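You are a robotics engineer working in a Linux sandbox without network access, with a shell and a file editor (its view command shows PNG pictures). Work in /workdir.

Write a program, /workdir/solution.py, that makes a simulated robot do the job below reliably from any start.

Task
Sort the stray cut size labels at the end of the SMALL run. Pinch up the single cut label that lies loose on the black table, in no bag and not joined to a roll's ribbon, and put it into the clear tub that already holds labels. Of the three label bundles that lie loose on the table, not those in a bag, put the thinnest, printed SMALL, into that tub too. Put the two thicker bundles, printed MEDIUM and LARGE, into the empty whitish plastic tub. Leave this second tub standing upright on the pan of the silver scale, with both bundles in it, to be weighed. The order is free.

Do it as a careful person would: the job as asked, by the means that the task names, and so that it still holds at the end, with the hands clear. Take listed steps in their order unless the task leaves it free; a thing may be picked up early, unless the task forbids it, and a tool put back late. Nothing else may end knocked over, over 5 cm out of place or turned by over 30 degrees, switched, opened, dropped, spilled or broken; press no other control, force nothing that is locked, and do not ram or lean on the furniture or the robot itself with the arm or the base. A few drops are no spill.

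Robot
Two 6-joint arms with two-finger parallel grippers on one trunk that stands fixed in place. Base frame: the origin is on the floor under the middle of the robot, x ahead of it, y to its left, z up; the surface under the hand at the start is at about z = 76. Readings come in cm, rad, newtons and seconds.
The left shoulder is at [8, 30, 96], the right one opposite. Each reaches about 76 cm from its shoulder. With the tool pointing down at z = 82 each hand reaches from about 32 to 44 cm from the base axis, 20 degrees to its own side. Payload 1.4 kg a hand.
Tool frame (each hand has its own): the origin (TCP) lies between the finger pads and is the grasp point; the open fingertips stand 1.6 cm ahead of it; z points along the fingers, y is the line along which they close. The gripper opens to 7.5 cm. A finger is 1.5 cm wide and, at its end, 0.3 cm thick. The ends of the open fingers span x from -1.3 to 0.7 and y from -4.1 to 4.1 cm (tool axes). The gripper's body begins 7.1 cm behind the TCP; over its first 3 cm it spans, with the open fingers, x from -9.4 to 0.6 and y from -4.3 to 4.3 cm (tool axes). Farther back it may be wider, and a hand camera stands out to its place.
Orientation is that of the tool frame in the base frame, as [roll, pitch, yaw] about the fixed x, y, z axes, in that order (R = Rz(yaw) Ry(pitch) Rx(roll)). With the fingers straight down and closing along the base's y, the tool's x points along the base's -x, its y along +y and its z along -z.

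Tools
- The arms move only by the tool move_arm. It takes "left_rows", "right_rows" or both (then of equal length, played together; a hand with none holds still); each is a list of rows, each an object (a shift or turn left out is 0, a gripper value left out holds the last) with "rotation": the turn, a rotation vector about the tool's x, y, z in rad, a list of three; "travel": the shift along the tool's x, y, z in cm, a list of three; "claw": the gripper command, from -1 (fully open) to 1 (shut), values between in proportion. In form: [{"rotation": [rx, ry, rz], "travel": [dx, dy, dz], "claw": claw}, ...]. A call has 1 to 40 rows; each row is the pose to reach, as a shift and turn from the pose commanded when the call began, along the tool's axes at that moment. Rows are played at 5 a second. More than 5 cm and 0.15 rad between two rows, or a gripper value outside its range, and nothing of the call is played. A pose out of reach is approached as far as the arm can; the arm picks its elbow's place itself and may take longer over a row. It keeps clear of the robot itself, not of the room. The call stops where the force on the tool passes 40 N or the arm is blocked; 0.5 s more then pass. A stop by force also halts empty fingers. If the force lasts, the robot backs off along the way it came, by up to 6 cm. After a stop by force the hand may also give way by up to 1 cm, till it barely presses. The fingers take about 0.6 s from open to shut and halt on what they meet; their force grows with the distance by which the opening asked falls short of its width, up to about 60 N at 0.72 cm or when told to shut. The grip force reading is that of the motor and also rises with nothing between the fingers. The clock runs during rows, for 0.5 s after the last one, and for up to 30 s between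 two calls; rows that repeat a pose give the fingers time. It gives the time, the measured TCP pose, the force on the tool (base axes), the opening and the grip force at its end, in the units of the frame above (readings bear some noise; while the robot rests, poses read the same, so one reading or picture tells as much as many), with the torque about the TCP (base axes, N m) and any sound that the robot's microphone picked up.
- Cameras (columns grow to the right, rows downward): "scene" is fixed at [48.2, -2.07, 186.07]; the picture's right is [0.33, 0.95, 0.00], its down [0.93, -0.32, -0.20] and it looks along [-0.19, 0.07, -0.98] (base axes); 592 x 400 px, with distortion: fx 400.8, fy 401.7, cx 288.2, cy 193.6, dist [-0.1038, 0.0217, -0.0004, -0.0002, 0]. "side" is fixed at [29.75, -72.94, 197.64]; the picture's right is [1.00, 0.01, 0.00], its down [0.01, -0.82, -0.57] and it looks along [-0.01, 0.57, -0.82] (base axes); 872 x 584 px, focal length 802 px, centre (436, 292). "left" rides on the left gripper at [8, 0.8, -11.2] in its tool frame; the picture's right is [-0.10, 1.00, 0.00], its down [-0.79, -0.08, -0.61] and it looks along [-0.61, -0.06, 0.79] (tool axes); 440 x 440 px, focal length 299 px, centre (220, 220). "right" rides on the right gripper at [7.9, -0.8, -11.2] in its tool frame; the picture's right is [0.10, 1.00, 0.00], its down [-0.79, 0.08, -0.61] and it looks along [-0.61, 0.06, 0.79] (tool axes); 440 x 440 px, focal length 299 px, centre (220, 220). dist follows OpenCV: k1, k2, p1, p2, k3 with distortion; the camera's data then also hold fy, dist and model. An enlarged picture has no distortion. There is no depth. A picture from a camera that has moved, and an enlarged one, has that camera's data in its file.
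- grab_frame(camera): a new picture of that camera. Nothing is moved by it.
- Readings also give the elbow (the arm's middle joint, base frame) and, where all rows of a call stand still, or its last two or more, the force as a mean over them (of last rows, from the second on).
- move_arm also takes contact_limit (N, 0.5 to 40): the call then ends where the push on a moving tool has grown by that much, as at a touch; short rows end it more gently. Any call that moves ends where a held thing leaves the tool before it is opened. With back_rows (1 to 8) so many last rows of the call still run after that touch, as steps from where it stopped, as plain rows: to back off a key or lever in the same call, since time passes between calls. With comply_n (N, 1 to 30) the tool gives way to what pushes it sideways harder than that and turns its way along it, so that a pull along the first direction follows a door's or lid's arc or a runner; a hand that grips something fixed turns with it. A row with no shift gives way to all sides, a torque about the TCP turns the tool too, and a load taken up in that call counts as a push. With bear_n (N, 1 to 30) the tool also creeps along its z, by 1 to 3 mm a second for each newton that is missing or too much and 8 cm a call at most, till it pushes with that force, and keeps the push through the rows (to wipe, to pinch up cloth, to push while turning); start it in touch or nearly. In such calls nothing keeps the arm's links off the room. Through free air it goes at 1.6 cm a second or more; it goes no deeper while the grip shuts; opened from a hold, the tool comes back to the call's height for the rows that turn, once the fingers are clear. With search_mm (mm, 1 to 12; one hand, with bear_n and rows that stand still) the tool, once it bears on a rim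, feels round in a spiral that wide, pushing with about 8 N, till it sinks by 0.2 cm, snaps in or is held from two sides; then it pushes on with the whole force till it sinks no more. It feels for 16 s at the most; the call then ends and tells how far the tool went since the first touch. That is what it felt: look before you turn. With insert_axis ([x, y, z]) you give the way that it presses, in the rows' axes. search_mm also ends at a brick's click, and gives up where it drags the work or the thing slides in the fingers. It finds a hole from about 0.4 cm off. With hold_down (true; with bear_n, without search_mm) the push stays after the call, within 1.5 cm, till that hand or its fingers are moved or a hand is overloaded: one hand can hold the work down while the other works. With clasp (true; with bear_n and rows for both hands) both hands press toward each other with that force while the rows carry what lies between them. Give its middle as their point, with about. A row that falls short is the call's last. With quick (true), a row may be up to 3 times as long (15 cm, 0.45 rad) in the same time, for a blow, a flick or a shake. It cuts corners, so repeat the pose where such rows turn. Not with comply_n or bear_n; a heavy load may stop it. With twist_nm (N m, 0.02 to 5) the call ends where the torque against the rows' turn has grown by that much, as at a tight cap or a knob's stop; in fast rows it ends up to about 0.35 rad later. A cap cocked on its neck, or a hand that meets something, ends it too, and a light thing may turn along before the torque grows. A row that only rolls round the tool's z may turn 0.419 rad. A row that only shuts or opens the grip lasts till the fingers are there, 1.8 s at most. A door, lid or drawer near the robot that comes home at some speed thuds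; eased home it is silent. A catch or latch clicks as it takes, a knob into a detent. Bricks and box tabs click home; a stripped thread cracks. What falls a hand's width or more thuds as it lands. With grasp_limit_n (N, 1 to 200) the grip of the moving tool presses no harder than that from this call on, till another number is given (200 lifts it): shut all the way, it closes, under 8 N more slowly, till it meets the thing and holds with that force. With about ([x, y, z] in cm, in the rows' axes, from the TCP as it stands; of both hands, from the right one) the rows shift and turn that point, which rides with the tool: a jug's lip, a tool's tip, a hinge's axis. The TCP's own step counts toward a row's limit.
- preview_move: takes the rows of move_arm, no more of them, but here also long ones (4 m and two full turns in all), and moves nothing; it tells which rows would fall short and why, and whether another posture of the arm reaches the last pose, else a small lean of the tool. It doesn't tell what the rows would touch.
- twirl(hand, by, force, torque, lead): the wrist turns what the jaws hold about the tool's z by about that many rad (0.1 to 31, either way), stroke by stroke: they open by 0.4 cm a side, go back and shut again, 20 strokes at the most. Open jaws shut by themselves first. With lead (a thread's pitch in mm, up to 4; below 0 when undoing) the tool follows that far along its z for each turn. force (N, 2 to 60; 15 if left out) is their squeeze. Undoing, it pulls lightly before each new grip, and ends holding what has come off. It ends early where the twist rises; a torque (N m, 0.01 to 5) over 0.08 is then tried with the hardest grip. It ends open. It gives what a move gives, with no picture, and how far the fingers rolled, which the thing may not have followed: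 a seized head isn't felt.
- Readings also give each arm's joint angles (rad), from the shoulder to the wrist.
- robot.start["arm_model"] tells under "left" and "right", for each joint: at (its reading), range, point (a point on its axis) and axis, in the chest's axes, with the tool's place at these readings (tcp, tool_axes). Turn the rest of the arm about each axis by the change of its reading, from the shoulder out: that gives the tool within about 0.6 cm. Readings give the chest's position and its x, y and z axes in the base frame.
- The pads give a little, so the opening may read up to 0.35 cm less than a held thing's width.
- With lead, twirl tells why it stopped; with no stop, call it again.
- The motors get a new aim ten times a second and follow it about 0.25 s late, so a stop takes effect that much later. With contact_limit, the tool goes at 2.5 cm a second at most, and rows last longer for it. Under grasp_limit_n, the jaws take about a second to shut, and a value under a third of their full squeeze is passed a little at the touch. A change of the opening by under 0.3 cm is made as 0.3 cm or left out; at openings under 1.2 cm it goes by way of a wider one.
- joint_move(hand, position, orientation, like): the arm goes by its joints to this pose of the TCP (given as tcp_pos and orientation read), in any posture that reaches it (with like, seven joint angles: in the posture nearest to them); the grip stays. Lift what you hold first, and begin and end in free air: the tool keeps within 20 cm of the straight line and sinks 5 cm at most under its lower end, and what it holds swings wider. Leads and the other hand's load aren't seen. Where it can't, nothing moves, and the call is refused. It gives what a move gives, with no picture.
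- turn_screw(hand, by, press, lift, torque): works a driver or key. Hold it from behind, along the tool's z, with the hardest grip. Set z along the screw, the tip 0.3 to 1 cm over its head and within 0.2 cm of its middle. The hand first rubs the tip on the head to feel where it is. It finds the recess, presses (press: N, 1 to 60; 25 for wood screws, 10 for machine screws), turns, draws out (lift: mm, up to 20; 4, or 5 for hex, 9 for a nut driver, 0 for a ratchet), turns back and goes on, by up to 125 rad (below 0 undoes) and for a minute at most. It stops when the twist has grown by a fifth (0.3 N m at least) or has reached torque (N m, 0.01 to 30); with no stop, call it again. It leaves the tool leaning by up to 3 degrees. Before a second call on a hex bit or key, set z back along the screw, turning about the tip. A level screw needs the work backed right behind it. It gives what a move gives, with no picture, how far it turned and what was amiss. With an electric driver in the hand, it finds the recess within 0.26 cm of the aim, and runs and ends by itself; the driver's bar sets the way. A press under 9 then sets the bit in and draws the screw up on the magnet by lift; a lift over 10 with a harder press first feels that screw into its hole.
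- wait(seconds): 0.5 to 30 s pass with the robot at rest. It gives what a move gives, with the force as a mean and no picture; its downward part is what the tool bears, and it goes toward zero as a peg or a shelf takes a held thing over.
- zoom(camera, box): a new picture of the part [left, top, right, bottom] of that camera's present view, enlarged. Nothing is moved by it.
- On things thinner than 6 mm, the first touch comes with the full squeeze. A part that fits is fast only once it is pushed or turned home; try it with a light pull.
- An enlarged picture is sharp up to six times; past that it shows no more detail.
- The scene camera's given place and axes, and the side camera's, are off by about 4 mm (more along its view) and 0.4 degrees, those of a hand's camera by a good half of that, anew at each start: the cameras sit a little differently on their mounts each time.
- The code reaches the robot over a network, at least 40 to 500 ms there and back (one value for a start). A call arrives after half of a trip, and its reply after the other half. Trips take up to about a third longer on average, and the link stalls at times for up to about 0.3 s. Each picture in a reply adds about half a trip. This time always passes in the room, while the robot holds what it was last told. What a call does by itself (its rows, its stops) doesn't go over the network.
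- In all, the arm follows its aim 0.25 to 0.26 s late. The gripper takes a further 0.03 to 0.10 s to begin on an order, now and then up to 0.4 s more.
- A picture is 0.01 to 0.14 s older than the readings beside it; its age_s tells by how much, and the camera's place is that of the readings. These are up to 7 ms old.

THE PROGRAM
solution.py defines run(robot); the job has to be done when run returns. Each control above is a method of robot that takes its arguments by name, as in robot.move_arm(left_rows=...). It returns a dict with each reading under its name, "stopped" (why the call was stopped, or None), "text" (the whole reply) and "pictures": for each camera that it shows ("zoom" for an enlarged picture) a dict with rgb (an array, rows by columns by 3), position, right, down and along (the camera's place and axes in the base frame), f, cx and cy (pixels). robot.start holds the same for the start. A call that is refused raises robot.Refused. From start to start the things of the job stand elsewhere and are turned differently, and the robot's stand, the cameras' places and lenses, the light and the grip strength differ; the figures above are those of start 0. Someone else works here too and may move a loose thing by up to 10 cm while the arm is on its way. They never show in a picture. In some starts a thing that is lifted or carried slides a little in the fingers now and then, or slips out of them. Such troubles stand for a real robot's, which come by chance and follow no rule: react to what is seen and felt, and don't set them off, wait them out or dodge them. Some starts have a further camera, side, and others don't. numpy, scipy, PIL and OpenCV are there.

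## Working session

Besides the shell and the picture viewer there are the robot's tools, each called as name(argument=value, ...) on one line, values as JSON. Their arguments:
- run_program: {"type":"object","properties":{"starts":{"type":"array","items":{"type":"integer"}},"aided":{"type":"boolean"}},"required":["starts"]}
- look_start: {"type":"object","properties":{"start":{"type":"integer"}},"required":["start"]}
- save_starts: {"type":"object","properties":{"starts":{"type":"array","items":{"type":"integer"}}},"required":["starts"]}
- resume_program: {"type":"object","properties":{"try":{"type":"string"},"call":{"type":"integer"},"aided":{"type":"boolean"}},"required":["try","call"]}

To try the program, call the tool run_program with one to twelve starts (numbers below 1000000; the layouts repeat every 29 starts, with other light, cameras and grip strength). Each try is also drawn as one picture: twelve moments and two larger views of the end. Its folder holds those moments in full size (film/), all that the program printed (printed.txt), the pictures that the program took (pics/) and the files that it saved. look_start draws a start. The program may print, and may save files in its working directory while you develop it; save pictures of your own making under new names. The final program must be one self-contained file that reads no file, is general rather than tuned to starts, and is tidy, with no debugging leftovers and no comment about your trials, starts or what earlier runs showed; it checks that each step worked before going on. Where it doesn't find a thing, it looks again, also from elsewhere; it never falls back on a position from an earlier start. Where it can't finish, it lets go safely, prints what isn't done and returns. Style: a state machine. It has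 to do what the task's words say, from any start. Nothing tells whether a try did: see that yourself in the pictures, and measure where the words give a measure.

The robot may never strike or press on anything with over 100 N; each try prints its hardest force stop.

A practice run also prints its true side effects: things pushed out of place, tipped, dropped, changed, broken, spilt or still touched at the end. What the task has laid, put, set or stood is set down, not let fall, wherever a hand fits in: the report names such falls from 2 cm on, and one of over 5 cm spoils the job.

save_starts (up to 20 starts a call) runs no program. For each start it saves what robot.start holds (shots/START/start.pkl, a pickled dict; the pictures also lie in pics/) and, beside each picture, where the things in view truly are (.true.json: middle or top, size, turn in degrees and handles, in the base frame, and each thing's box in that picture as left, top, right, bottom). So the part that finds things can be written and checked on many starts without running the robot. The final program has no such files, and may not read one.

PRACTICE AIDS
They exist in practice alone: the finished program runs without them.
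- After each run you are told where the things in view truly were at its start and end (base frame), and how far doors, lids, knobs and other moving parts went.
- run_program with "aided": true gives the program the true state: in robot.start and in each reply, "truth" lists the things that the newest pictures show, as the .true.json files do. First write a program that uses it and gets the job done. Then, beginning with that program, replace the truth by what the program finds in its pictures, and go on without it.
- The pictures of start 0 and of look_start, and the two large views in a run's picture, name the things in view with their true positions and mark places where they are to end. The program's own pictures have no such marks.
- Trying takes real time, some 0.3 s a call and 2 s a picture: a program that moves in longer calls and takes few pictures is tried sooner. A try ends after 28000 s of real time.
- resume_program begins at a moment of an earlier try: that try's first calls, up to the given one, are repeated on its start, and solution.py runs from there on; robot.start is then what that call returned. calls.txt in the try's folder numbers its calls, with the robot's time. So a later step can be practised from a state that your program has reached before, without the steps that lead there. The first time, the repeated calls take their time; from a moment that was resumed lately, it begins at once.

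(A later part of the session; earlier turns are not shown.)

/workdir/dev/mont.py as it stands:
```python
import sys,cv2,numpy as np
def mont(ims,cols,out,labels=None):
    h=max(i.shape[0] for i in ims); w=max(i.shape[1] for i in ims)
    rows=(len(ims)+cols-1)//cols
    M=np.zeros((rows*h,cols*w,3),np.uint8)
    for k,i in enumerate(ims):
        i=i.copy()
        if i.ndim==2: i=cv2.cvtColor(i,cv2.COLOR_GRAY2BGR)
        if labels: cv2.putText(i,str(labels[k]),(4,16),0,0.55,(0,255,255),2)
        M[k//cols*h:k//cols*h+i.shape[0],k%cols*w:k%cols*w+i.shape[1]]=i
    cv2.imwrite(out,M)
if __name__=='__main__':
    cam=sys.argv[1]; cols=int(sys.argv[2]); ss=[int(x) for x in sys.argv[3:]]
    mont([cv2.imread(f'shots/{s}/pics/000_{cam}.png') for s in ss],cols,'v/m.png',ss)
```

run_program(starts=[4], aided=true)

```text
start 4: the program ran to its end; ended at 26 s after 16 calls; force stops 0; side effects: none; picture: runs/003_start4/film.png
truly, at the start (base frame, cm): single cut label middle [32.5, -25.0, 76.0], its own corners [[31.4, -21.9, 76.0], [29.2, -24.6, 76.0], [33.6, -28.1, 76.1], [35.8, -25.3, 76.0]], 100% lying open; label tub middle [52.3, -24.2, 81.9], turned -90.0 degrees; bundle of 100 SMALL labels middle [33.7, 7.5, 76.8], turned -102.0 degrees; bundle of 150 MEDIUM labels middle [40.7, 15.1, 77.2], turned -44.0 degrees; spare tub middle [45.9, 27.6, 81.9], turned -179.0 degrees; bundle of 200 LARGE labels middle [33.1, 18.7, 77.6], turned 28.0 degrees; kitchen scale pan top [64.0, 21.8, 77.8], turned 0.0 degrees; fourth label of the ribbon middle [43.1, -30.7, 80.9], its own corners [[41.0, -28.7, 80.1], [40.5, -32.2, 80.1], [45.3, -32.8, 80.3], [45.8, -29.3, 80.3]], 99% lying open; label roll middle [43.1, -30.7, 78.7], turned -97.0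 degrees; third label of the ribbon middle [45.2, -31.0, 77.8], its own corners [[45.8, -29.3, 80.3], [45.4, -32.8, 80.3], [43.2, -32.5, 76.0], [43.7, -29.1, 76.0]], 54% lying open; second label of the ribbon middle [40.6, -30.4, 76.0], its own corners [[43.6, -29.1, 76.0], [43.2, -32.5, 76.0], [37.6, -31.8, 76.0], [38.1, -28.4, 76.0]], 100% lying open; end label of the ribbon middle [35.0, -29.7, 76.0], its own corners [[38.0, -28.4, 76.0], [37.6, -31.8, 76.0], [32.0, -31.1, 76.0], [32.4, -27.7, 76.0]], 100% lying open; care label middle [41.2, -38.0, 76.2], its own corners [[44.5, -38.6, 76.0], [43.3, -35.4, 76.1], [38.0, -37.2, 76.1], [39.2, -40.5, 76.2]], 100% lying open; brand label middle [45.1, -36.6, 76.1], its own corners [[48.3, -37.3, 76.1], [47.2, -34.0, 76.1], [41.8, -35.8, 76.2], [43.0, -39.1, 76.2]], 100% lying open; care label middle [38.1, -39.8, 76.7], its own corners [[35.1, -38.4, 76.6], [35.4, -41.8, 76.6], [41.0, -41.2, 76.4], [40.6, -37.7, 76.3]], 100% lying open; brand label middle [44.2, -38.8, 76.7], its own corners [[43.4, -35.5, 76.3], [41.0, -38.0, 76.4], [44.9, -42.0, 76.8], [47.4, -39.5, 77.0]], 100% lying open
truly, at the end (base frame, cm): single cut label middle [32.5, -25.0, 76.0], its own corners [[31.4, -21.9, 76.0], [29.2, -24.6, 76.0], [33.6, -28.1, 76.1], [35.8, -25.3, 76.0]], 100% lying open; label tub middle [52.3, -24.2, 81.9], turned -90.0 degrees; bundle of 100 SMALL labels middle [33.7, 7.5, 76.8], turned -102.0 degrees; bundle of 150 MEDIUM labels middle [40.7, 15.1, 77.2], turned -44.0 degrees; spare tub middle [45.9, 27.6, 81.9], turned -179.0 degrees; bundle of 200 LARGE labels middle [33.1, 18.7, 77.6], turned 28.0 degrees; kitchen scale pan top [64.0, 21.8, 77.8], turned 0.0 degrees; ribbon end of the tied rolls middle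 [32.5, -11.1, 83.7], its own corners [[37.2, -7.5, 82.7], [27.2, -9.4, 80.8], [26.7, -8.9, 84.2], [37.2, -7.5, 86.2]], 53% lying open; fourth label of the ribbon middle [43.1, -30.7, 80.9], its own corners [[41.0, -28.7, 80.1], [40.5, -32.2, 80.1], [45.3, -32.8, 80.3], [45.8, -29.3, 80.3]], 99% lying open; care label middle [45.9, -12.8, 78.6], its own corners [[49.0, -12.1, 79.7], [46.5, -9.7, 79.5], [43.0, -13.5, 77.4], [45.4, -15.9, 77.7]], 100% lying open; brand label middle [43.3, -16.4, 77.1], its own corners [[40.2, -15.6, 76.3], [41.4, -18.9, 76.1], [46.4, -17.1, 77.9], [45.2, -13.9, 78.2]], 100% lying open; size label middle [48.1, -15.1, 78.0], its own corners [[45.0, -16.2, 77.6], [47.8, -18.0, 76.4], [51.2, -14.0, 78.3], [48.5, -12.4, 79.9]], 100% lying open; brand label middle [41.8, -15.4, 76.8], its own corners [[43.6, -18.2, 76.9], [45.0, -15.1, 77.8], [40.1, -12.5, 76.7], [38.7, -15.7, 76.1]], 100% lying open; brand label middle [41.6, -15.7, 76.7], its own corners [[44.6, -17.0, 77.2], [43.9, -13.6, 77.8], [38.6, -14.3, 76.1], [39.1, -17.8, 76.0]], 100% lying open; label roll middle [43.1, -30.7, 78.7], turned -97.0 degrees; brand label middle [43.1, -12.1, 77.3], its own corners [[43.6, -15.4, 77.0], [45.9, -13.2, 78.6], [42.6, -8.9, 77.4], [40.2, -11.1, 76.2]], 100% lying open
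ze': [14.6, 14.0], 'yaw': 0.0}, {'name': 'ribbon end of the tied rolls', 'centre': [32.5, -11.1, 83.7], 'corners': [[34.7, -13.8, 82.7], [37.2, -7.5, 85.0], [26.7, -8.9, 84.2], [30.3, -13.6, 82.0]], 'top_z': 86.2, 'own_corners': [[37.2, -7.5, 82.7], [27.2, -9.4, 80.8], [26.7, -8.9, 84.2], [37.2, -7.5, 86.2]], 'lies_open': 0.53}, {'name': 'fourth label of the ribbon', 'centre': [43.1, -30.7, 80.9], 'corners': [[45.8, -29.3, 80.3], [41.0, -28.7, 80.1], [40.5, -32.2, 80.1], [45.3, -32.8, 80.3]], 'top_z': 81.4, 'own_corners': [[41.0, -28.7, 80.1], [40.5, -32.2, 80.1], [45.3, -32.8, 80.3], [45.8, -29.3, 80.3]], 'lies_open': 0.99}, {'name': 'care label', 'centre': [45.9, -12.8, 78.6], 'corners': [[49.0, -12.1, 79.7], [46.5, -9.7, 79.5], [43.0, -13.5, 77.4], [45.4, -15.9, 77.7]], 'top_z': 79.7, 'own_corners': [[49.0, -12.1, 79.7], [46.5, -9.7, 79.5], [43.0, -13.5, 77.4], [45.4, -15.9, 77.7]], 'lies_open': 1.0}, {'name': 'brand label', 'centre': [43.3, -16.4, 77.1], 'corners': [[46.4, -17.1, 77.9], [45.2, -13.9, 78.2], [40.2, -15.6, 76.3], [41.4, -18.9, 76.1]], 'top_z': 78.2, 'own_corners': [[40.2, -15.6, 76.3], [41.4, -18.9, 76.1], [46.4, -17.1, 77.9], [45.2, -13.9, 78.2]], 'lies_open': 1.0}, {'name': 'size label', 'centre': [48.1, -15.1, 78.0], 'corners': [[51.2, -14.0, 78.3], [48.5, -12.4, 79.9], [45.0, -16.2, 77.6], [47.8, -18.0, 76.4]], 'top_z': 79.9, 'own_corners': [[45.0, -16.2, 77.6], [47.8, -18.0, 76.4], [51.2, -14.0, 78.3], [48.5, -12.4, 79.9]], 'lies_open': 1.0}, {'name': 'brand label', 'centre': [41.8, -15.4, 76.8], 'corners': [[45.0, -15.1, 77.8], [40.1, -12.5, 76.7], [38.7, -15.7, 76.1], [43.6, -18.2, 76.9]], 'top_z': 77.8, 'own_corners': [[43.6, -18.2, 76.9], [45.0, -15.1, 77.8], [40.1, -12.5, 76.7], [38.7, -15.7, 76.1]], 'lies_open': 1.0}, {'name': 'brand label',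 'centre': [41.6, -15.7, 76.7], 'corners': [[44.6, -17.0, 77.2], [43.9, -13.6, 77.8], [38.6, -14.3, 76.1], [39.1, -17.8, 76.0]], 'top_z': 77.8, 'own_corners': [[44.6, -17.0, 77.2], [43.9, -13.6, 77.8], [38.6, -14.3, 76.1], [39.1, -17.8, 76.0]], 'lies_open': 1.0}, {'name': 'label roll', 'centre': [43.1, -30.7, 78.7], 'size': [3.5, 5.4, 5.4], 'yaw': -97.0, 'tilt': 1, 'foot_top_z': [76.0, 81.4]}, {'name': 'brand label', 'centre': [43.1, -12.1, 77.3], 'corners': [[45.9, -13.2, 78.6], [42.6, -8.9, 77.4], [40.2, -11.1, 76.2], [43.6, -15.4, 77.0]], 'top_z': 78.6, 'own_corners': [[43.6, -15.4, 77.0], [45.9, -13.2, 78.6], [42.6, -8.9, 77.4], [40.2, -11.1, 76.2]], 'lies_open': 1.0}], 'pictures': {}}
```

```bash
cd /workdir; ls -R runs/003_start4 | head -60; cut -c1-400 runs/003_start4/printed.txt | grep -v "^left_\(torque\|elbow\|grip\)\|^right_\(torque\|elbow\|grip\)\|^chest" | head -90; cat runs/003_start4/calls.txt | cut -c1-200
```

```text
runs/003_start4:
calls.txt
film
film.png
pics
printed.txt
solution.py

runs/003_start4/film:
00_0s.png
01_0s.png
02_7s.png
03_7s.png
04_13s.png
05_13s.png
06_20s.png
07_20s.png
08_26s.png
09_26s.png
10_26s.png
11_26s.png

runs/003_start4/pics:
000_left.json
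000_left.png
000_right.json
000_right.png
000_scene.json
000_scene.png
000_side.json
000_side.png
004_zoom.json
004_zoom.png
005_zoom.json
005_zoom.png
007_zoom.json
007_zoom.png
008_zoom.json
008_zoom.png
012_zoom.json
012_zoom.png
013_zoom.json
013_zoom.png
015_zoom.json
015_zoom.png
016_zoom.json
016_zoom.png
017_left.json
017_left.png
/workdir/runs/003_start4 ['.link', 'solution.py', 'printed.txt', 'pics'] True
['stopped', 'text', 'clock', 'left_tcp_pos', 'left_orientation', 'left_ft_force', 'left_torque', 'left_opening', 'left_grip_force', 'left_joint angles', 'left_elbow', 'right_tcp_pos', 'right_orientation', 'right_ft_force', 'right_torque', 'right_opening', 'right_grip_force', 'right_joint angles', 'right_elbow', 'chest position', 'chest axes', 'truth', 'pictures', 'arm_model']
['Refused', '__class__', '__delattr__', '__dict__', '__dir__', '__doc__', '__eq__', '__firstlineno__', '__format__', '__ge__', '__getattr__', '__getattribute__', '__getstate__', '__gt__', '__hash__', '__init__', '__init_subclass__', '__le__', '__lt__', '__module__', '__ne__', '__new__', '__reduce__', '__reduce_ex__', '__repr__', '__setattr__', '__sizeof__', '__static_attributes__', '__str__', '__s
2.6494879722595215 clock: 2.4
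left_tcp_pos: [39.82, 30.09, 100.06]
left_orientation: [-3.138, 0.005, 3.14]
left_ft_force: [-9.1, 1.3, -4.5]
left_opening: 7.49
left_joint angles: [-0.003, 0.438, 0.0, 1.204, 1.494, 1.567, -0.005]
right_tcp_pos: [39.79, -30.09, 99.93]
right_orientation: [-3.138, 0.003, -3.14]
right_ft_force: [-6.0, -0.8, -2.7]
right_opening: 7.49
right_joint angles: [0.0, 0.44, 0.0, 1.21, 1.491, 1.574, -0.002]
left joints allow a turn about the tool's z of: [2.094, -2.094]
right joints allow a turn about the tool's z of: [2.094, -2.094]
['stopped', 'text', 'clock', 'left_tcp_pos', 'left_orientation', 'left_ft_force', 'left_torque', 'left_opening', 'left_grip_force', 'left_joint angles', 'left_elbow', 'right_tcp_pos', 'right_orientation', 'right_ft_force', 'right_torque', 'right_opening', 'right_grip_force', 'right_joint angles', 'right_elbow', "left joints allow a turn about the tool's z of", "right joints allow a turn about the 
6.241882801055908 clock: 7.2
left_tcp_pos: [41.33, 23.73, 99.97]
left_orientation: [-3.133, 0.007, 3.138]
left_ft_force: [0.4, 1.1, 0.6]
left_opening: 7.49
left_joint angles: [0.154, 0.531, 0.0, 1.07, 1.532, 1.564, 0.152]
left hand out of reach, approached as far as the arm can: row 20 (row 20: joint 4 at its end (1 is at the shoulder); short by 0.5 cm and 0.0 rad)
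right_tcp_pos: [41.4, -23.79, 99.98]
right_orientation: [-3.141, 0.014, -3.138]
right_ft_force: [-5.5, -1.0, -4.1]
right_opening: 7.49
right_joint angles: [0.155, 0.527, 0.0, 1.075, 1.527, 1.574, 0.152]
right hand out of reach, approached as far as the arm can: row 20 (row 20: joint 4 at its end (1 is at the shoulder); short by 0.4 cm and 0.0 rad)
left joints allow a turn about the tool's z of: [2.269, -1.92]
right joints allow a turn about the tool's z of: [1.92, -2.269]
1.9032683372497559 2.25 times; it has an f, cx and cy of its own {'position': array([114.9 ,  23.91, 140.73]), 'right': array([-0.3168,  0.9485,  0.    ]), 'down': array([ 0.5373,  0.1794, -0.8241]), 'along': array([-0.7817, -0.2611, -0.5665]), 'f': 1411.7, 'cx': 7.0, 'cy': 527.8, 'age_s': 0.115, 'rgb': (584, 872, 3)} ['stopped', 'text', '2.25 times; it has an f, cx and cy of its own', 'truth', 'p
1.4617500305175781 2.25 times; it has an f, cx and cy of its own {'position': array([114.9 ,  23.91, 140.73]), 'right': array([-0.3168,  0.9485,  0.    ]), 'down': array([ 0.5373,  0.1794, -0.8241]), 'along': array([-0.7817, -0.2611, -0.5665]), 'f': 1411.7, 'cx': 804.4, 'cy': 633.4, 'age_s': 0.081, 'rgb': (584, 872, 3)} ['stopped', 'text', '2.25 times; it has an f, cx and cy of its own', 'truth', 
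4.8704447746276855 clock: 11.9
left_tcp_pos: [41.41, 21.93, 99.78]
left_orientation: [-3.14, 0.009, -3.14]
left_ft_force: [-3.5, 1.3, -0.8]
left_opening: 0.0
left_joint angles: [0.199, 0.548, 0.0, 1.052, 1.534, 1.571, 0.202]
right_tcp_pos: [41.45, -22.15, 99.84]
right_orientation: [3.138, 0.016, 3.14]
right_ft_force: [-4.5, -0.7, -1.8]
right_opening: 0.0
right_joint angles: [0.194, 0.539, 0.0, 1.059, 1.525, 1.571, 0.195]
right hand out of reach, approached as far as the arm can: row 15 (row 15: joint 4 at its end (1 is at the shoulder); short by 0.3 cm and 0.0 rad)
left joints allow a turn about the tool's z of: [0.0, 0.0]
right joints allow a turn about the tool's z of: [1.92, -2.269]
1.5766551494598389 2.25 times; it has an f, cx and cy of its own {'position': array([114.9 ,  23.91, 140.73]), 'right': array([-0.3168,  0.9485,  0.    ]), 'down': array([ 0.5373,  0.1794, -0.8241]), 'along': array([-0.7817, -0.2611, -0.5665]), 'f': 1411.7, 'cx': 42.9, 'cy': 530.1, 'age_s': 0.112, 'rgb': (584, 872, 3)} ['stopped', 'text', '2.25 times; it has an f, cx and cy of its own', 'truth', '
1.8891465663909912 2.25 times; it has an f, cx and cy of its own {'position': array([114.9 ,  23.91, 140.73]), 'right': array([-0.3168,  0.9485,  0.    ]), 'down': array([ 0.5373,  0.1794, -0.8241]), 'along': array([-0.7817, -0.2611, -0.5665]), 'f': 1411.7, 'cx': 781.9, 'cy': 628.9, 'age_s': 0.107, 'rgb': (584, 872, 3)} ['stopped', 'text', '2.25 times; it has an f, cx and cy of its own', 'truth', 
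11.248499631881714 clock: 20.0
left_tcp_pos: [42.24, 19.99, 99.65]
left_orientation: [3.122, 0.01, -1.574]
left_ft_force: [5.0, -0.5, 1.0]
left_opening: 3.8
left_joint angles: [0.157, 0.396, 0.0, 1.281, 1.484, 1.578, 1.724]
right_tcp_pos: [42.1, -19.84, 99.49]
right_orientation: [3.122, -0.002, -1.58]
right_ft_force: [3.3, 0.5, 0.7]
right_opening: 3.8
right_joint angles: [0.38, 0.496, 0.0, 1.145, 1.518, 1.566, -1.182]
left joints allow a turn about the tool's z of: [0.698, -0.175]
right joints allow a turn about the tool's z of: [0.175, -0.873]
2.0582809448242188 2.25 times; it has an f, cx and cy of its own {'position': array([114.9 ,  23.91, 140.73]), 'right': array([-0.3168,  0.9485,  0.    ]), 'down': array([ 0.5373,  0.1794, -0.8241]), 'along': array([-0.7817, -0.2611, -0.5665]), 'f': 1411.7, 'cx': 42.9, 'cy': 534.6, 'age_s': 0.072, 'rgb': (584, 872, 3)} ['stopped', 'text', '2.25 times; it has an f, cx and cy of its own', 'truth', '
1.5974018573760986 2.25 times; it has an f, cx and cy of its own {'position': array([114.9 ,  23.91, 140.73]), 'right': array([-0.3168,  0.9485,  0.    ]), 'down': array([ 0.5373,  0.1794, -0.8241]), 'along': array([-0.7817, -0.2611, -0.5665]), 'f': 1411.7, 'cx': 710.0, 'cy': 619.9, 'age_s': 0.094, 'rgb': (584, 872, 3)} ['stopped', 'text', '2.25 times; it has an f, cx and cy of its own', 'truth', 
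4.140793561935425 clock: 23.3
left_tcp_pos: [42.27, 19.98, 100.22]
left_orientation: [3.136, 0.007, -2.082]
left_ft_force: [3.9, -1.1, 3.4]
left_opening: 7.49
left_joint angles: [0.164, 0.48, 0.0, 1.136, 1.527, 1.578, 1.222]
right_tcp_pos: [41.8, -19.7, 99.85]
right_orientation: [-3.138, 0.011, -1.981]
right_ft_force: [-2.3, 0.0, -0.4]
right_opening: 7.49
right_joint angles: [0.361, 0.525, 0.0, 1.082, 1.524, 1.566, -0.799]
right hand out of reach, approached as far as the arm can: row 5 (row 5: joint 4 at its end (1 is at the shoulder); short by 0.3 cm and 0.105 rad)
left joints allow a turn about the tool's z of: [0.175, -0.698]
right joints allow a turn about the tool's z of: [0.175, -1.222]
1.3299686908721924 2.25 times; it has an f, cx and cy of its own {'position': array([114.9 ,  23.91, 140.73]), 'right': array([-0.3168,  0.9485,  0.    ]), 'down': array([ 0.5373,  0.1794, -0.8241]), 'along': array([-0.7817, -0.2611, -0.5665]), 'f': 1411.7, 'cx': 47.4, 'cy': 539.1, 'age_s': 0.082, 'rgb': (584, 872, 3)} ['stopped', 'text', '2.25 times; it has an f, cx and cy of its own', 'truth', '
1.3109450340270996 2.25 times; it has an f, cx and cy of its own {'position': array([114.9 ,  23.91, 140.73]), 'right': array([-0.3168,  0.9485,  0.    ]), 'down': array([ 0.5373,  0.1794, -0.8241]), 'along': array([-0.7817, -0.2611, -0.5665]), 'f': 1411.7, 'cx': 714.5, 'cy': 624.4, 'age_s': 0.114, 'rgb': (584, 872, 3)} ['stopped', 'text', '2.25 times; it has an f, cx and cy of its own', 'truth', 
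1.4041132926940918 taken ['stopped', 'text', 'taken', 'truth', 'pictures']
{'stopped': None, 'text': 'left hand would fall short: row 1, 2, 3 (row 1: joint 4 at its end (1 is at the shoulder); short by 6.7 cm and 0.262 rad; no clear posture reaches the last pose from here)', 'left hand would fall short': 'row 1, 2, 3 (row 1: joint 4 at its end (1 is at the shoulder); short by 6.7 cm and 0.262 rad; no clear posture reaches the last pose from here)', 'truth': [{'name': 'si
{'stopped': None, 'text': 'clock: 26.1\nleft_tcp_pos: [42.25, 19.96, 100.2]\nleft_orientation: [3.136, 0.007, -2.084]\nleft_ft_force: [0.5, 0.2, 1.7]\nleft_mean force: [0.56, 0.4, 0.94]\nleft_torque: [-0.04, 0.0, 0.05]\nleft_opening: 7.49\nleft_grip_force: 0.0\nleft_joint angles: [0.164, 0.482, 0.0, 1.136, 1.527, 1.58, 1.222]\nleft_elbow: [20.01, 27.7, 119.41]\nright_tcp_pos: [41.81, -19.71, 99.85
1 2.4 s move_arm
2 7.2 s move_arm
3 7.5 s zoom
4 8.0 s zoom
5 11.9 s move_arm
6 12.2 s zoom
7 12.6 s zoom
8 20.0 s move_arm
9 20.3 s zoom
10 20.7 s zoom
11 23.3 s move_arm
12 23.6 s zoom
13 24.0 s zoom
14 24.4 s grab_frame
15 24.8 s preview_move
16 26.1 s wait
```

```bash
cd /workdir; python3 - <<'E'
import sys; sys.path.insert(0,'dev')
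from mont import *
ims=[cv2.imread(f'runs/003_start4/pics/{n}_zoom.png')[:,120:760] for n in ['004','005','007','012','013','016']]
ims=[(255*(i/255.)**0.55).astype(np.uint8) for i in ims]
mont(ims,3,'v/m.png')
E
```

```text
(no output)
```

View /workdir/v/m.png

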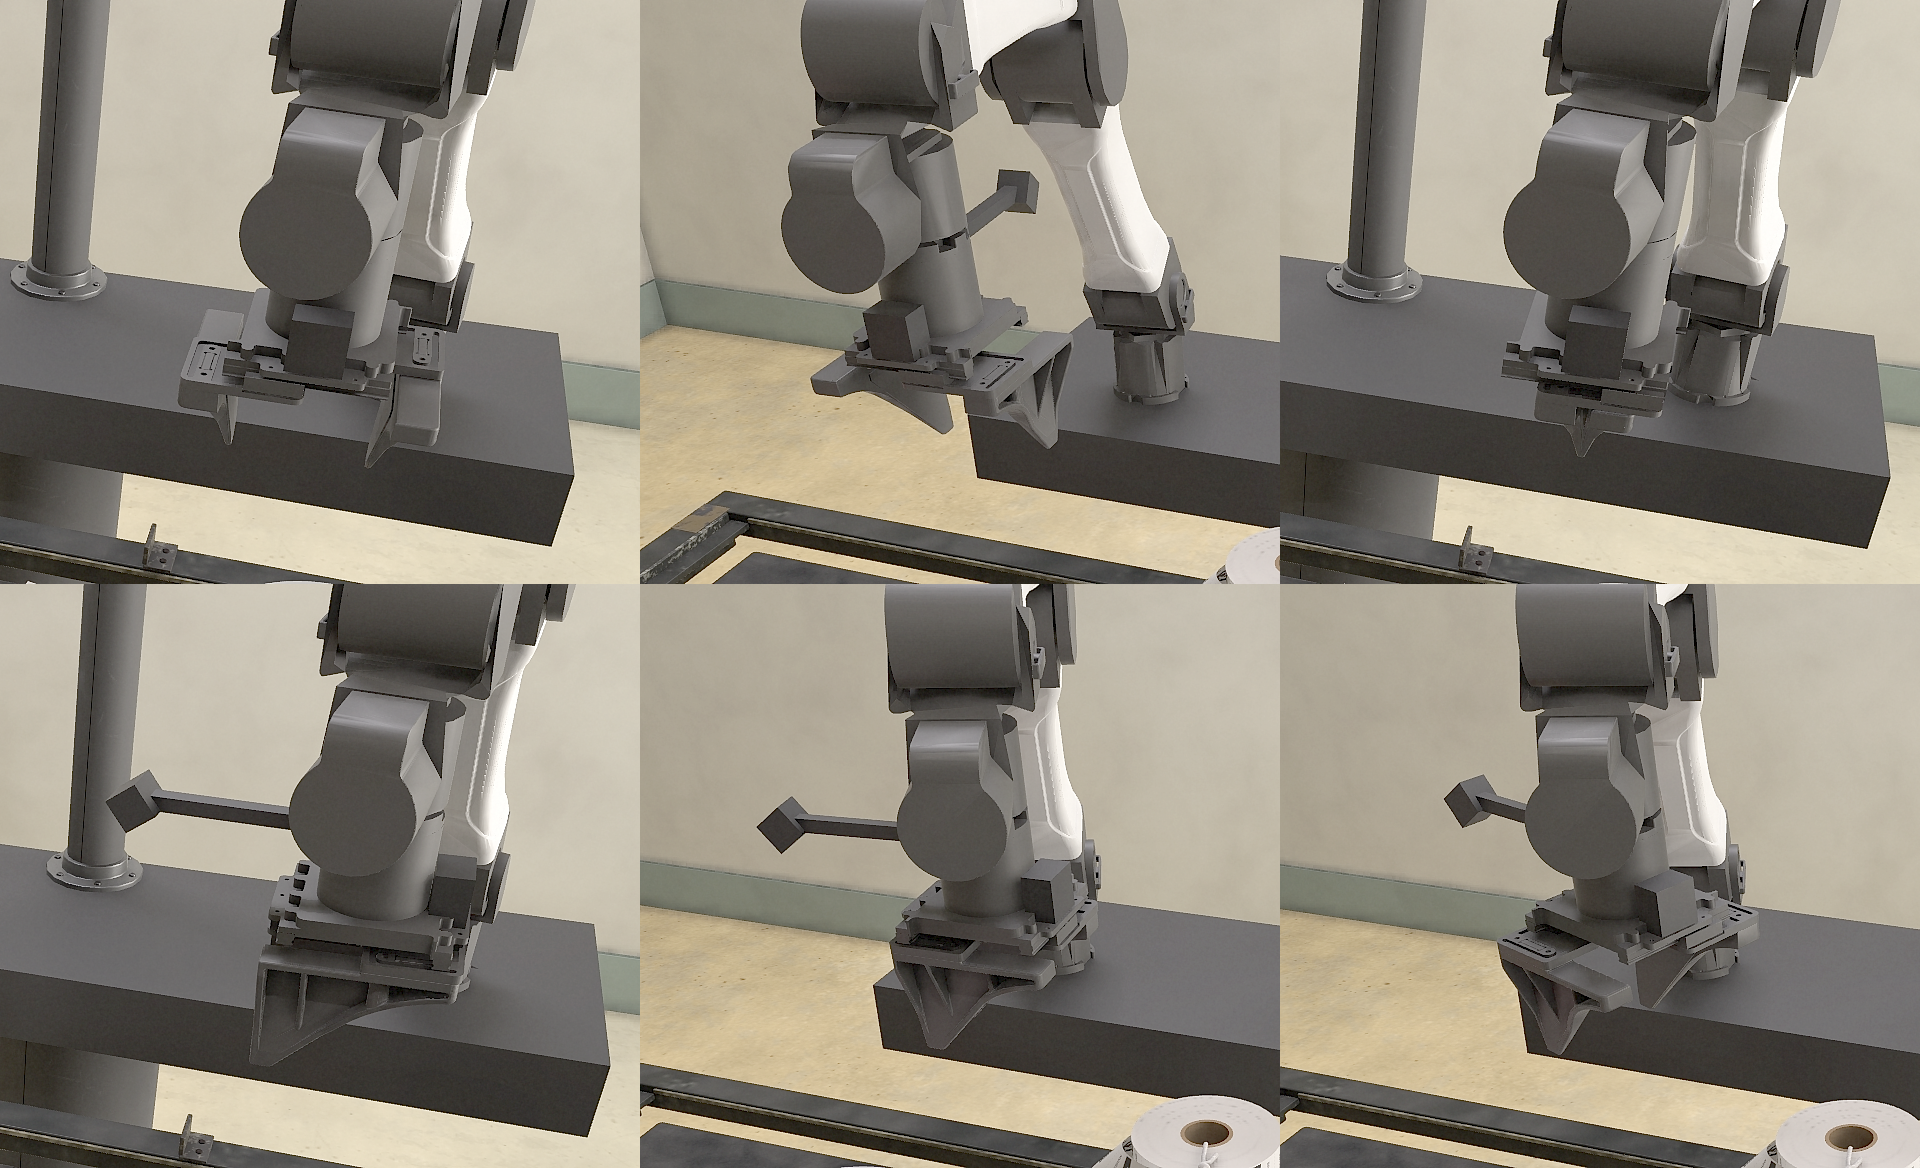

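```bash
cd /workdir; cat > dev/lib.py <<'E'
import numpy as np, time, pickle, cv2
from scipy.spatial.transform import Rotation as Rot
D=np.diag([-1.,1,-1])
def rv(v): return Rot.from_rotvec(v).as_matrix()
def lg(R): return Rot.from_matrix(R).as_rotvec()
def down(yaw,pitch=0,roll=0):
    return Rot.from_euler('z',yaw,degrees=True).as_matrix()@Rot.from_euler('y',-pitch,degrees=True).as_matrix()@Rot.from_euler('x',roll,degrees=True).as_matrix()@D
def pose(r,h): return np.array(r[h+'_tcp_pos']), Rot.from_euler('xyz',r[h+'_orientation']).as_matrix()
def proj(c,P):
    v=np.array(P,float)-c['position']; z=v@c['along']; x=v@c['right']/z; y=v@c['down']/z
    if 'dist' in c:
        k=c['dist']; r2=x*x+y*y; g=1+k[0]*r2+k[1]*r2*r2
        x,y=x*g+2*k[2]*x*y+k[3]*(r2+2*x*x),y*g+k[2]*(r2+2*y*y)+2*k[3]*x*y
    return np.stack([c['cx']+c['f']*x,c['cy']+c.get('fy',c['f'])*y],-1)
class Kin:
    def __init__(s,start,h):
        m=start['arm_model'][h]; s.ix=[0,1,3,4,5,6]; o=np.array(start['chest position'])
        s.at=np.array(m['at'])[s.ix]; s.rng=np.array(m['range'])[s.ix]; s.pt=np.array(m['point'])[s.ix]+o; s.ax=np.array(m['axis'])[s.ix]
        s.tcp=np.array(m['tcp'])+o; s.R=Rot.from_matrix(np.array(m['tool_axes']).T).as_matrix()
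    def fk(s,q,jac=False):
        R=np.eye(3); t=np.zeros(3); A=[];P=[]
        for i in range(6):
            A.append(R@s.ax[i]); P.append(R@s.pt[i]+t)
            Ri=cv2.Rodrigues(s.ax[i]*(q[i]-s.at[i]))[0]; t=t+R@(s.pt[i]-Ri@s.pt[i]); R=R@Ri
        p=R@s.tcp+t
        if jac:
            A=np.array(A);P=np.array(P); return p,R@s.R,np.vstack([np.cross(A,p-P).T,20*A.T])
        return p,R@s.R
    def ik(s,p,R,q=None):
        q=s.at.copy() if q is None else q.copy()
        for _ in range(60):
            p0,R0,J=s.fk(q,True); e=np.r_[p-p0,20*cv2.Rodrigues(R@R0.T)[0].ravel()]
            if np.abs(e).max()<0.01: return q,min((q-s.rng[:,0]).min(),(s.rng[:,1]-q).min(),q[2]-0.4)
            d=J.T@np.linalg.solve(J@J.T+0.5*np.eye(6),e); q+=d*min(1,0.4/np.abs(d).max())
        return q,-9
def rows_to(r,h,p,R,claw=None,n=None):
    p0,R0=pose(r,h); t=R0.T@(np.array(p)-p0); w=lg(R0.T@R)
    n=n or int(max(np.linalg.norm(t)/3,np.linalg.norm(w)/0.12,1))+1
    out=[]
    for i in range(1,n+1):
        d={'travel':(t*i/n).tolist(),'rotation':(w*i/n).tolist()}
        if claw is not None: d['claw']=claw
        out.append(d)
    return out
def brief(r,h):
    p,R=pose(r,h)
    ex=[l for l in r['text'].split('\n') if not any(l.startswith(a) for a in ('clock','left_','right_','chest','left joints','right joints'))]
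    return f"t{r['clock']} p{p} z{np.round(R[:,2],3)} y{np.round(R[:,1],3)} F{r[h+'_ft_force']} op{r[h+'_opening']} g{r[h+'_grip_force']} {r['stopped']} {ex}"
E
python3 - <<'E'
import sys; sys.path.insert(0,'dev')
from lib import *
d=pickle.load(open('shots/4/start.pkl','rb'))
K=Kin(d,'left')
print(K.fk(np.array([0.157, 0.396, 1.281, 1.484, 1.578, 1.724])))
for yaw in (0,90):
  for pitch in (0,15,30):
    print('yaw',yaw,'pitch outward',pitch)
    for z in (78,82,86,90,94,98,102,106,110):
        ok=[x for x in range(16,76) if K.ik(np.array([x,30,z]),rv([0,-np.radians(pitch),0])@down(yaw))[1]>0.02]
        print('  z',z,ok[0] if ok else None,ok[-1] if ok else None)
E
```

```text
(array([42.2510876 , 19.98318922, 99.66110382]), array([[-0.00384085, -0.99983151, -0.01795015],
       [-0.99994305,  0.00366131,  0.01002464],
       [-0.00995723,  0.01798763, -0.99978863]]))
yaw 0 pitch outward 0
  z 78 16 54
  z 82 16 54
  z 86 16 53
  z 90 16 51
  z 94 16 48
  z 98 16 43
  z 102 22 35
  z 106 None None
  z 110 None None
yaw 0 pitch outward 15
  z 78 17 60
  z 82 16 60
  z 86 16 59
  z 90 16 57
  z 94 16 56
  z 98 16 54
  z 102 16 50
  z 106 21 44
  z 110 None None
yaw 0 pitch outward 30
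  z 78 24 67
  z 82 16 66
  z 86 16 65
  z 90 16 64
  z 94 16 63
  z 98 16 61
  z 102 16 58
  z 106 16 55
  z 110 19 51
yaw 90 pitch outward 0
  z 78 16 58
  z 82 16 58
  z 86 16 57
  z 90 16 55
  z 94 16 52
  z 98 17 48
  z 102 26 39
  z 106 None None
  z 110 None None
yaw 90 pitch outward 15
  z 78 21 65
  z 82 16 64
  z 86 16 63
  z 90 16 62
  z 94 16 60
  z 98 16 58
  z 102 18 55
  z 106 23 50
  z 110 36 37
yaw 90 pitch outward 30
  z 78 28 71
  z 82 25 70
  z 86 16 70
  z 90 16 69
  z 94 16 67
  z 98 16 65
  z 102 18 63
  z 106 19 60
  z 110 22 57
```

```bash
cd /workdir; cat > solution.py <<'E'
import sys; sys.path.insert(0,'/workdir/dev')
from lib import *
def run(robot):
    r=robot.start; side=r['pictures']['side']; K=Kin(r,'left'); out=[]
    def zoom(P,hw,cam='side'):
        c=proj(robot.start['pictures'][cam],P)
        return robot.zoom(camera=cam,box=[int(c[0]-hw*1.49),int(max(0,c[1]-hw)),int(c[0]+hw*1.49),int(max(0,c[1]-hw)+2*hw)])['pictures']['zoom']
    r=robot.move_arm(left_rows=rows_to(r,'left',[32,30,100],down(0,15),n=8))
    out.append(('tub',zoom([45.9,27.6,82],70),None))
    out.append(('tub',zoom([52.3,-24.2,82],70),None))
    p=np.array([45,24,102.]); a=side['position']-p; a/=np.linalg.norm(a); ey=np.cross([0,0,1],a); ey/=np.linalg.norm(ey); dn=np.cross(ey,a)
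    if dn[2]>0: dn=-dn
    views=[('back',np.c_[-a,np.cross(dn,-a),dn]),('prof',np.c_[np.cross(a,dn),a,dn]),('bottom',np.c_[dn,np.cross(a,dn),a])]
    for name,R in views:
        print(name,K.ik(p,R))
        if name=='back': continue
        try: r=robot.joint_move(hand='left',position=p.tolist(),orientation=Rot.from_matrix(R).as_euler('xyz').tolist())
        except robot.Refused as e: print(e); continue
        for claw in ((-1,) if name=='prof' else (-1,0.1,1)):
            r=robot.move_arm(left_rows=[{'claw':claw}]*4); print(brief(r,'left'))
            pp,RR=pose(r,'left'); out.append((name,zoom(pp+RR@[-1,0,-5],85),(pp,RR)))
            out.append((name+'cam',robot.grab_frame(camera='left')['pictures']['left'],(pp,RR)))
    pickle.dump(out,open('out.pkl','wb'))
E
```

```text
(no output)
```

run_program(starts=[4])

```text
start 4: the program ran to its end; ended at 7 s after 8 calls; force stops 0; side effects: none; picture: runs/004_start4/film.png
truly, at the start (base frame, cm): single cut label middle [32.5, -25.0, 76.0], its own corners [[31.4, -21.9, 76.0], [29.2, -24.6, 76.0], [33.6, -28.1, 76.1], [35.8, -25.3, 76.0]], 100% lying open; label tub middle [52.3, -24.2, 81.9], turned -90.0 degrees; bundle of 100 SMALL labels middle [33.7, 7.5, 76.8], turned -102.0 degrees; bundle of 150 MEDIUM labels middle [40.7, 15.1, 77.2], turned -44.0 degrees; spare tub middle [45.9, 27.6, 81.9], turned -179.0 degrees; bundle of 200 LARGE labels middle [33.1, 18.7, 77.6], turned 28.0 degrees; kitchen scale pan top [64.0, 21.8, 77.8], turned 0.0 degrees; fourth label of the ribbon middle [43.1, -30.7, 80.9], its own corners [[41.0, -28.7, 80.1], [40.5, -32.2, 80.1], [45.3, -32.8, 80.3], [45.8, -29.3, 80.3]], 99% lying open; label roll middle [43.1, -30.7, 78.7],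 turned -97.0 degrees; third label of the ribbon middle [45.2, -31.0, 77.8], its own corners [[45.8, -29.3, 80.3], [45.4, -32.8, 80.3], [43.2, -32.5, 76.0], [43.7, -29.1, 76.0]], 54% lying open; second label of the ribbon middle [40.6, -30.4, 76.0], its own corners [[43.6, -29.1, 76.0], [43.2, -32.5, 76.0], [37.6, -31.8, 76.0], [38.1, -28.4, 76.0]], 100% lying open; end label of the ribbon middle [35.0, -29.7, 76.0], its own corners [[38.0, -28.4, 76.0], [37.6, -31.8, 76.0], [32.0, -31.1, 76.0], [32.4, -27.7, 76.0]], 100% lying open; care label middle [41.2, -38.0, 76.2], its own corners [[44.5, -38.6, 76.0], [43.3, -35.4, 76.1], [38.0, -37.2, 76.1], [39.2, -40.5, 76.2]], 100% lying open; brand label middle [45.1, -36.6, 76.1], its own corners [[48.3, -37.3, 76.1], [47.2, -34.0, 76.1], [41.8, -35.8, 76.2], [43.0, -39.1, 76.2]], 100% lying open; care label middle [38.1, -39.8, 76.7], its own corners [[35.1, -38.4, 76.6], [35.4, -41.8, 76.6], [41.0, -41.2, 76.4], [40.6, -37.7, 76.3]], 100% lying open; brand label middle [44.2, -38.8, 76.7], its own corners [[43.4, -35.5, 76.3], [41.0, -38.0, 76.4], [44.9, -42.0, 76.8], [47.4, -39.5, 77.0]], 100% lying open
truly, at the end (base frame, cm): single cut label middle [32.5, -25.0, 76.0], its own corners [[31.4, -21.9, 76.0], [29.2, -24.6, 76.0], [33.6, -28.1, 76.1], [35.8, -25.3, 76.0]], 100% lying open; label tub middle [52.3, -24.2, 81.9], turned -90.0 degrees; bundle of 100 SMALL labels middle [33.7, 7.5, 76.8], turned -102.0 degrees; bundle of 150 MEDIUM labels middle [40.7, 15.1, 77.2], turned -44.0 degrees; spare tub middle [45.9, 27.6, 81.9], turned -179.0 degrees; bundle of 200 LARGE labels middle [33.1, 18.7, 77.6], turned 28.0 degrees; kitchen scale pan top [64.0, 21.8, 77.8], turned 0.0 degrees; fourth label of the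 ribbon middle [43.1, -30.7, 80.9], its own corners [[41.0, -28.7, 80.1], [40.5, -32.2, 80.1], [45.3, -32.8, 80.3], [45.8, -29.3, 80.3]], 99% lying open; label roll middle [43.1, -30.7, 78.7], turned -97.0 degrees; third label of the ribbon middle [45.2, -31.0, 77.8], its own corners [[45.8, -29.3, 80.3], [45.4, -32.8, 80.3], [43.2, -32.5, 76.0], [43.7, -29.1, 76.0]], 54% lying open; second label of the ribbon middle [40.6, -30.4, 76.0], its own corners [[43.6, -29.1, 76.0], [43.2, -32.5, 76.0], [37.6, -31.8, 76.0], [38.1, -28.4, 76.0]], 100% lying open; end label of the ribbon middle [35.0, -29.7, 76.0], its own corners [[38.0, -28.4, 76.0], [37.6, -31.8, 76.0], [32.0, -31.1, 76.0], [32.4, -27.7, 76.0]], 100% lying open; care label middle [41.2, -38.0, 76.2], its own corners [[44.5, -38.6, 76.0], [43.3, -35.4, 76.1], [38.0, -37.2, 76.1], [39.2, -40.5, 76.2]], 100% lying open; brand label middle [45.1, -36.6, 76.1], its own corners [[48.3, -37.3, 76.1], [47.2, -34.0, 76.1], [41.8, -35.8, 76.2], [43.0, -39.1, 76.2]], 100% lying open; care label middle [38.1, -39.8, 76.7], its own corners [[35.1, -38.4, 76.6], [35.4, -41.8, 76.6], [41.0, -41.2, 76.4], [40.6, -37.7, 76.3]], 100% lying open; brand label middle [44.2, -38.8, 76.7], its own corners [[43.4, -35.5, 76.3], [41.0, -38.0, 76.4], [44.9, -42.0, 76.8], [47.4, -39.5, 77.0]], 100% lying open
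back (array([0.17082644, 0.18092521, 1.50276709, 0.95810777, 1.65279399,
       0.14854314]), np.float64(0.5777822285257922))
prof (array([ 0.32414431,  0.07563225,  1.70482321,  0.87744801,  1.72530522,
       -1.28616511]), np.float64(0.6584419900579439))
t6.2 p[ 44.61  24.04 101.89] z[ 0.48  -0.002 -0.877] y[0.877 0.005 0.48 ] F[-2.3, 1.9, -1.5] op7.49 g0.0 None []
bottom (array([ 0.26193317,  0.49414671,  2.80111815, -2.24503105,  1.79830566,
       -0.12870179]), np.float64(-0.7091410485250422))
it found no way there; nothing moved
```

```bash
cd /workdir; python3 - <<'E'
import sys; sys.path.insert(0,'dev')
from lib import *
from mont import *
out=pickle.load(open('runs/004_start4/out.pkl','rb'))
ims=[]
for name,c,ps in out:
    im=(255*(c['rgb'][...,::-1]/255.)**0.6).astype(np.uint8).copy()
    if name=='prof':
        p,R=ps
        print(p,R,c['position'])
        for x in range(-12,12,2):
            for z in range(-14,4,2):
                u=proj(c,p+R@[x,0,z]); cv2.circle(im,tuple(int(round(a)) for a in u),3 if (x==0 or z==0) else 2,(0,0,255) if (x==0 or z==0) else (0,255,0),-1)
    ims.append(im)
for (name,c,ps),im,C in zip(out,ims,([45.9,27.6],[52.3,-24.2])):
    for z,rad in((87.8,7.0),(76,6.0)):
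        t=np.linspace(0,2*np.pi,40); u=proj(c,np.c_[C[0]+rad*np.cos(t),C[1]+rad*np.sin(t),z+0*t])
        for a in u: cv2.circle(im,(int(a[0]),int(a[1])),2,(0,0,255),-1)
mont(ims,2,'v/m.png')
E
```

```text
[ 44.61  24.04 101.89] [[-0.00320364  0.87728762  0.47995434]
 [ 0.99998687  0.00473034 -0.00197158]
 [-0.00399999  0.47994172 -0.87729126]] [114.9   23.91 140.73]
```

View /workdir/v/m.png

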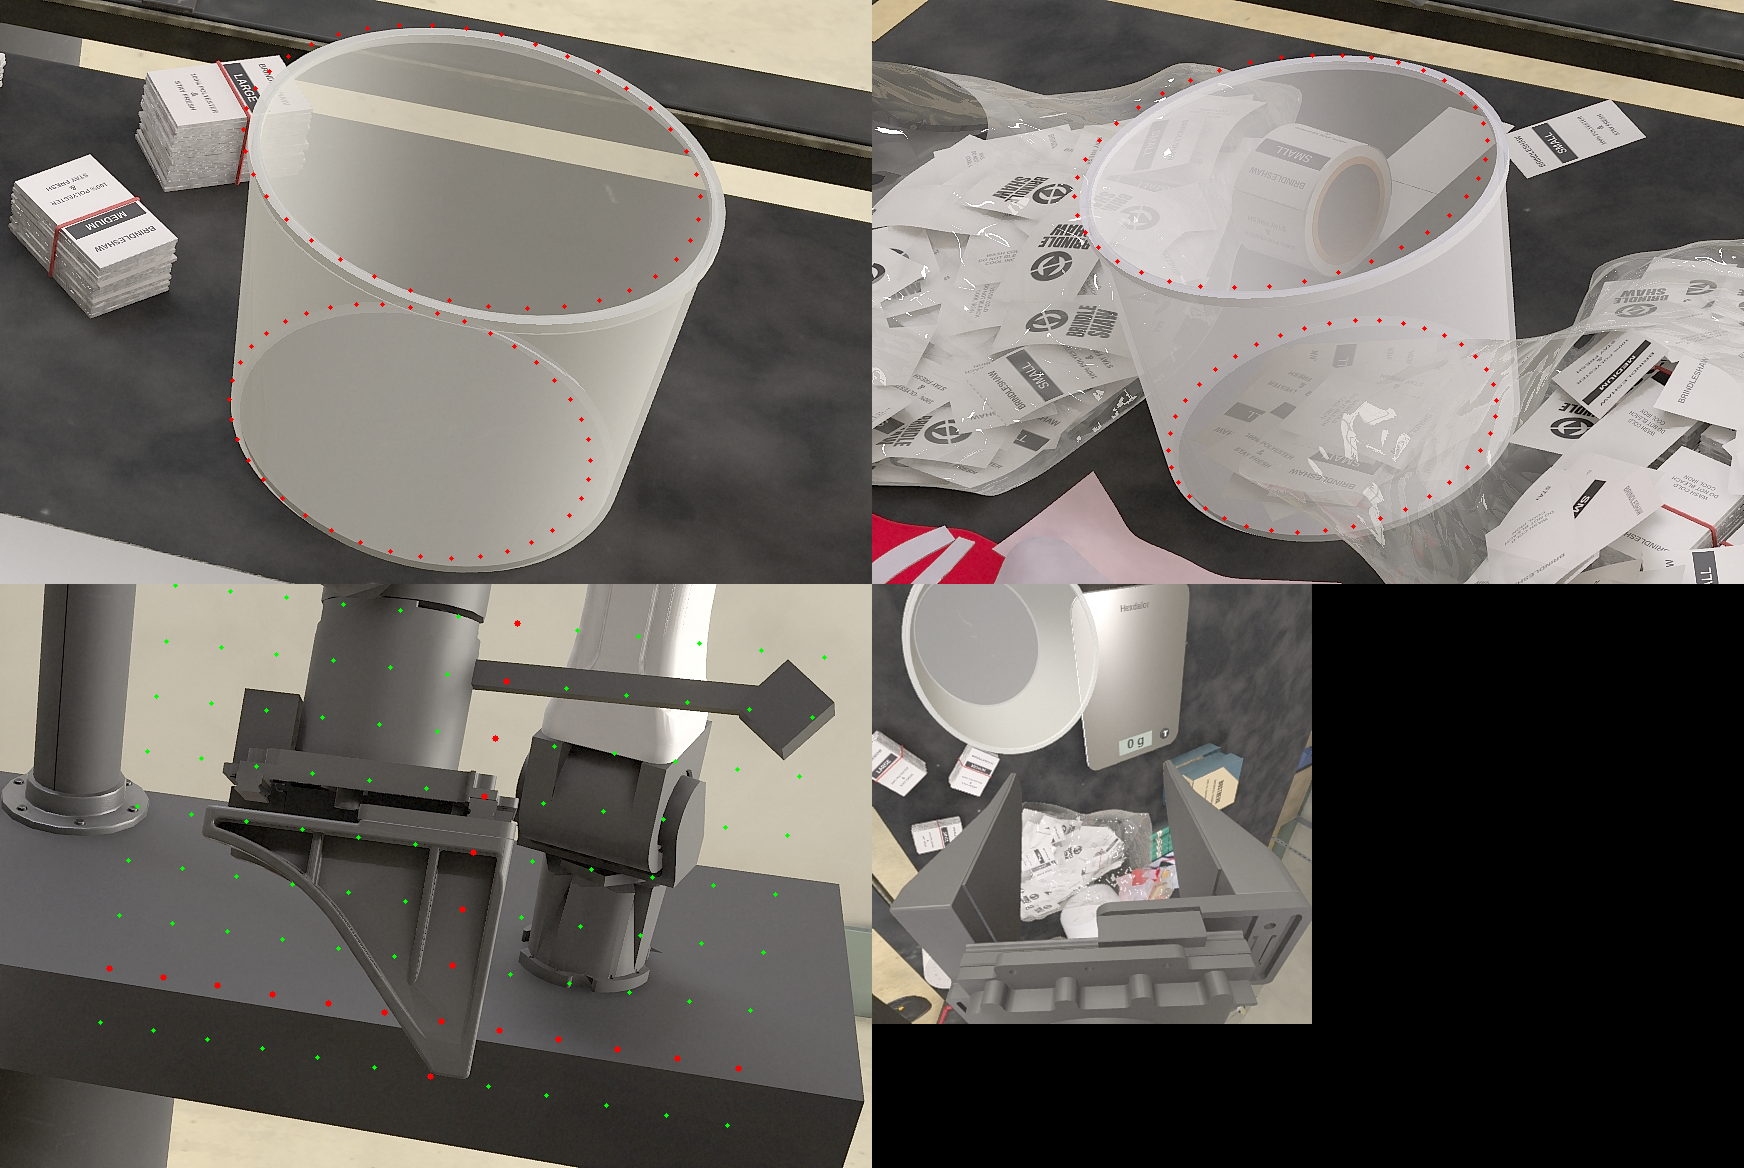

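```bash
cd /workdir; cat >> dev/lib.py <<'E'
def tr(r,key):
    for t in r['truth']:
        if key in t['name']: return t
def go(robot,r,h,p,R,claw=None,fix=1,**kw):
    r=robot.move_arm(**{h+'_rows':rows_to(r,h,p,R,claw)},**kw)
    for _ in range(fix):
        p0,R0=pose(r,h)
        if r['stopped'] or (np.linalg.norm(p0-p)<0.2 and np.linalg.norm(lg(R0.T@R))<0.02): break
        r=robot.move_arm(**{h+'_rows':rows_to(r,h,p,R,claw,n=2)},**kw)
    return r
def zoomat(robot,P,times,cam='scene'):
    c0=robot.start['pictures'][cam]; H,W=c0['rgb'].shape[:2]; c=proj(c0,P); w,h=W/times,H/times
    l=np.clip(c[0]-w/2,0,W-w); t=np.clip(c[1]-h/2,0,H-h)
    return robot.zoom(camera=cam,box=[int(l),int(t),int(l+w),int(t+h)])['pictures']['zoom']
E
cat > solution.py <<'E'
import sys; sys.path.insert(0,'/workdir/dev')
from lib import *
def run(robot):
    r=robot.start; out=[]; T={k:tr(r,k) for k in ['single','label tub','SMALL','MEDIUM','LARGE','spare','scale']}
    C={k:np.array(t.get('centre',t.get('top'))) for k,t in T.items()}
    park={'left':([20,54,99],down(60,10)),'right':([20,-54,99],down(-60,10))}
    r=robot.move_arm(**{h+'_rows':rows_to(r,h,pose(r,h)[0]+[0,0,8],down(0,10),n=4) for h in park})
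    r=robot.move_arm(**{h+'_rows':rows_to(r,h,*park[h],n=10) for h in park})
    out.append(('scene',robot.grab_frame(camera='scene')['pictures']['scene'],None))
    for k,t in (('single',5),('label tub',4),('SMALL',5),('MEDIUM',5),('LARGE',5),('scale',3)):
        out.append(('z'+k,zoomat(robot,C[k],t),None))
    def view(h,name,p,R):
        nonlocal r
        r=go(robot,r,h,np.array(p),R,fix=0)
        if r['stopped'] or 'reach' in r['text']: print(name,brief(r,h))
        out.append((name,robot.grab_frame(camera=h)['pictures'][h],{k:v for k,v in r.items() if k not in('pictures','truth','text')}|{'hand':h}))
    c=C['single']
    view('right','single',c+[0,0,18],down(51,0))
    view('right','single',c+[0,0,11],down(51,0))
    view('right','single',c+[0,0,5],down(51,0))
    view('right','single',c+[0,0,18],down(20,0))
    c=C['label tub']
    view('right','label tub',c+[-9,-1,19],down(8,12))
    view('right','label tub',c+[-4,0,14],down(8,25))
    view('right','label tub',c+[0,0,11],down(8,25))
    view('right','SMALL',[34,-10,98],down(30,10))
    view('right','SMALL',C['SMALL']+[-3,-3,18],down(50,10))
    r=go(robot,r,'right',np.array([36,-30,98]),down(0,10),fix=0)
    for k,y in (('SMALL',-40),('MEDIUM',-10),('LARGE',20)):
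        view('left',k,C[k]+[-3,0,20],down(y,10))
        view('left',k,C[k]+[-2,0,14],down(y,10))
    c=C['spare']
    view('left','spare',c+[-9,1,19],down(-10,12))
    view('left','spare',c+[-4,0,14],down(-10,25))
    view('left','spare',c+[0,0,11],down(-10,25))
    pickle.dump((robot.start,T,out),open('out.pkl','wb'))
E
```

```text
(no output)
```

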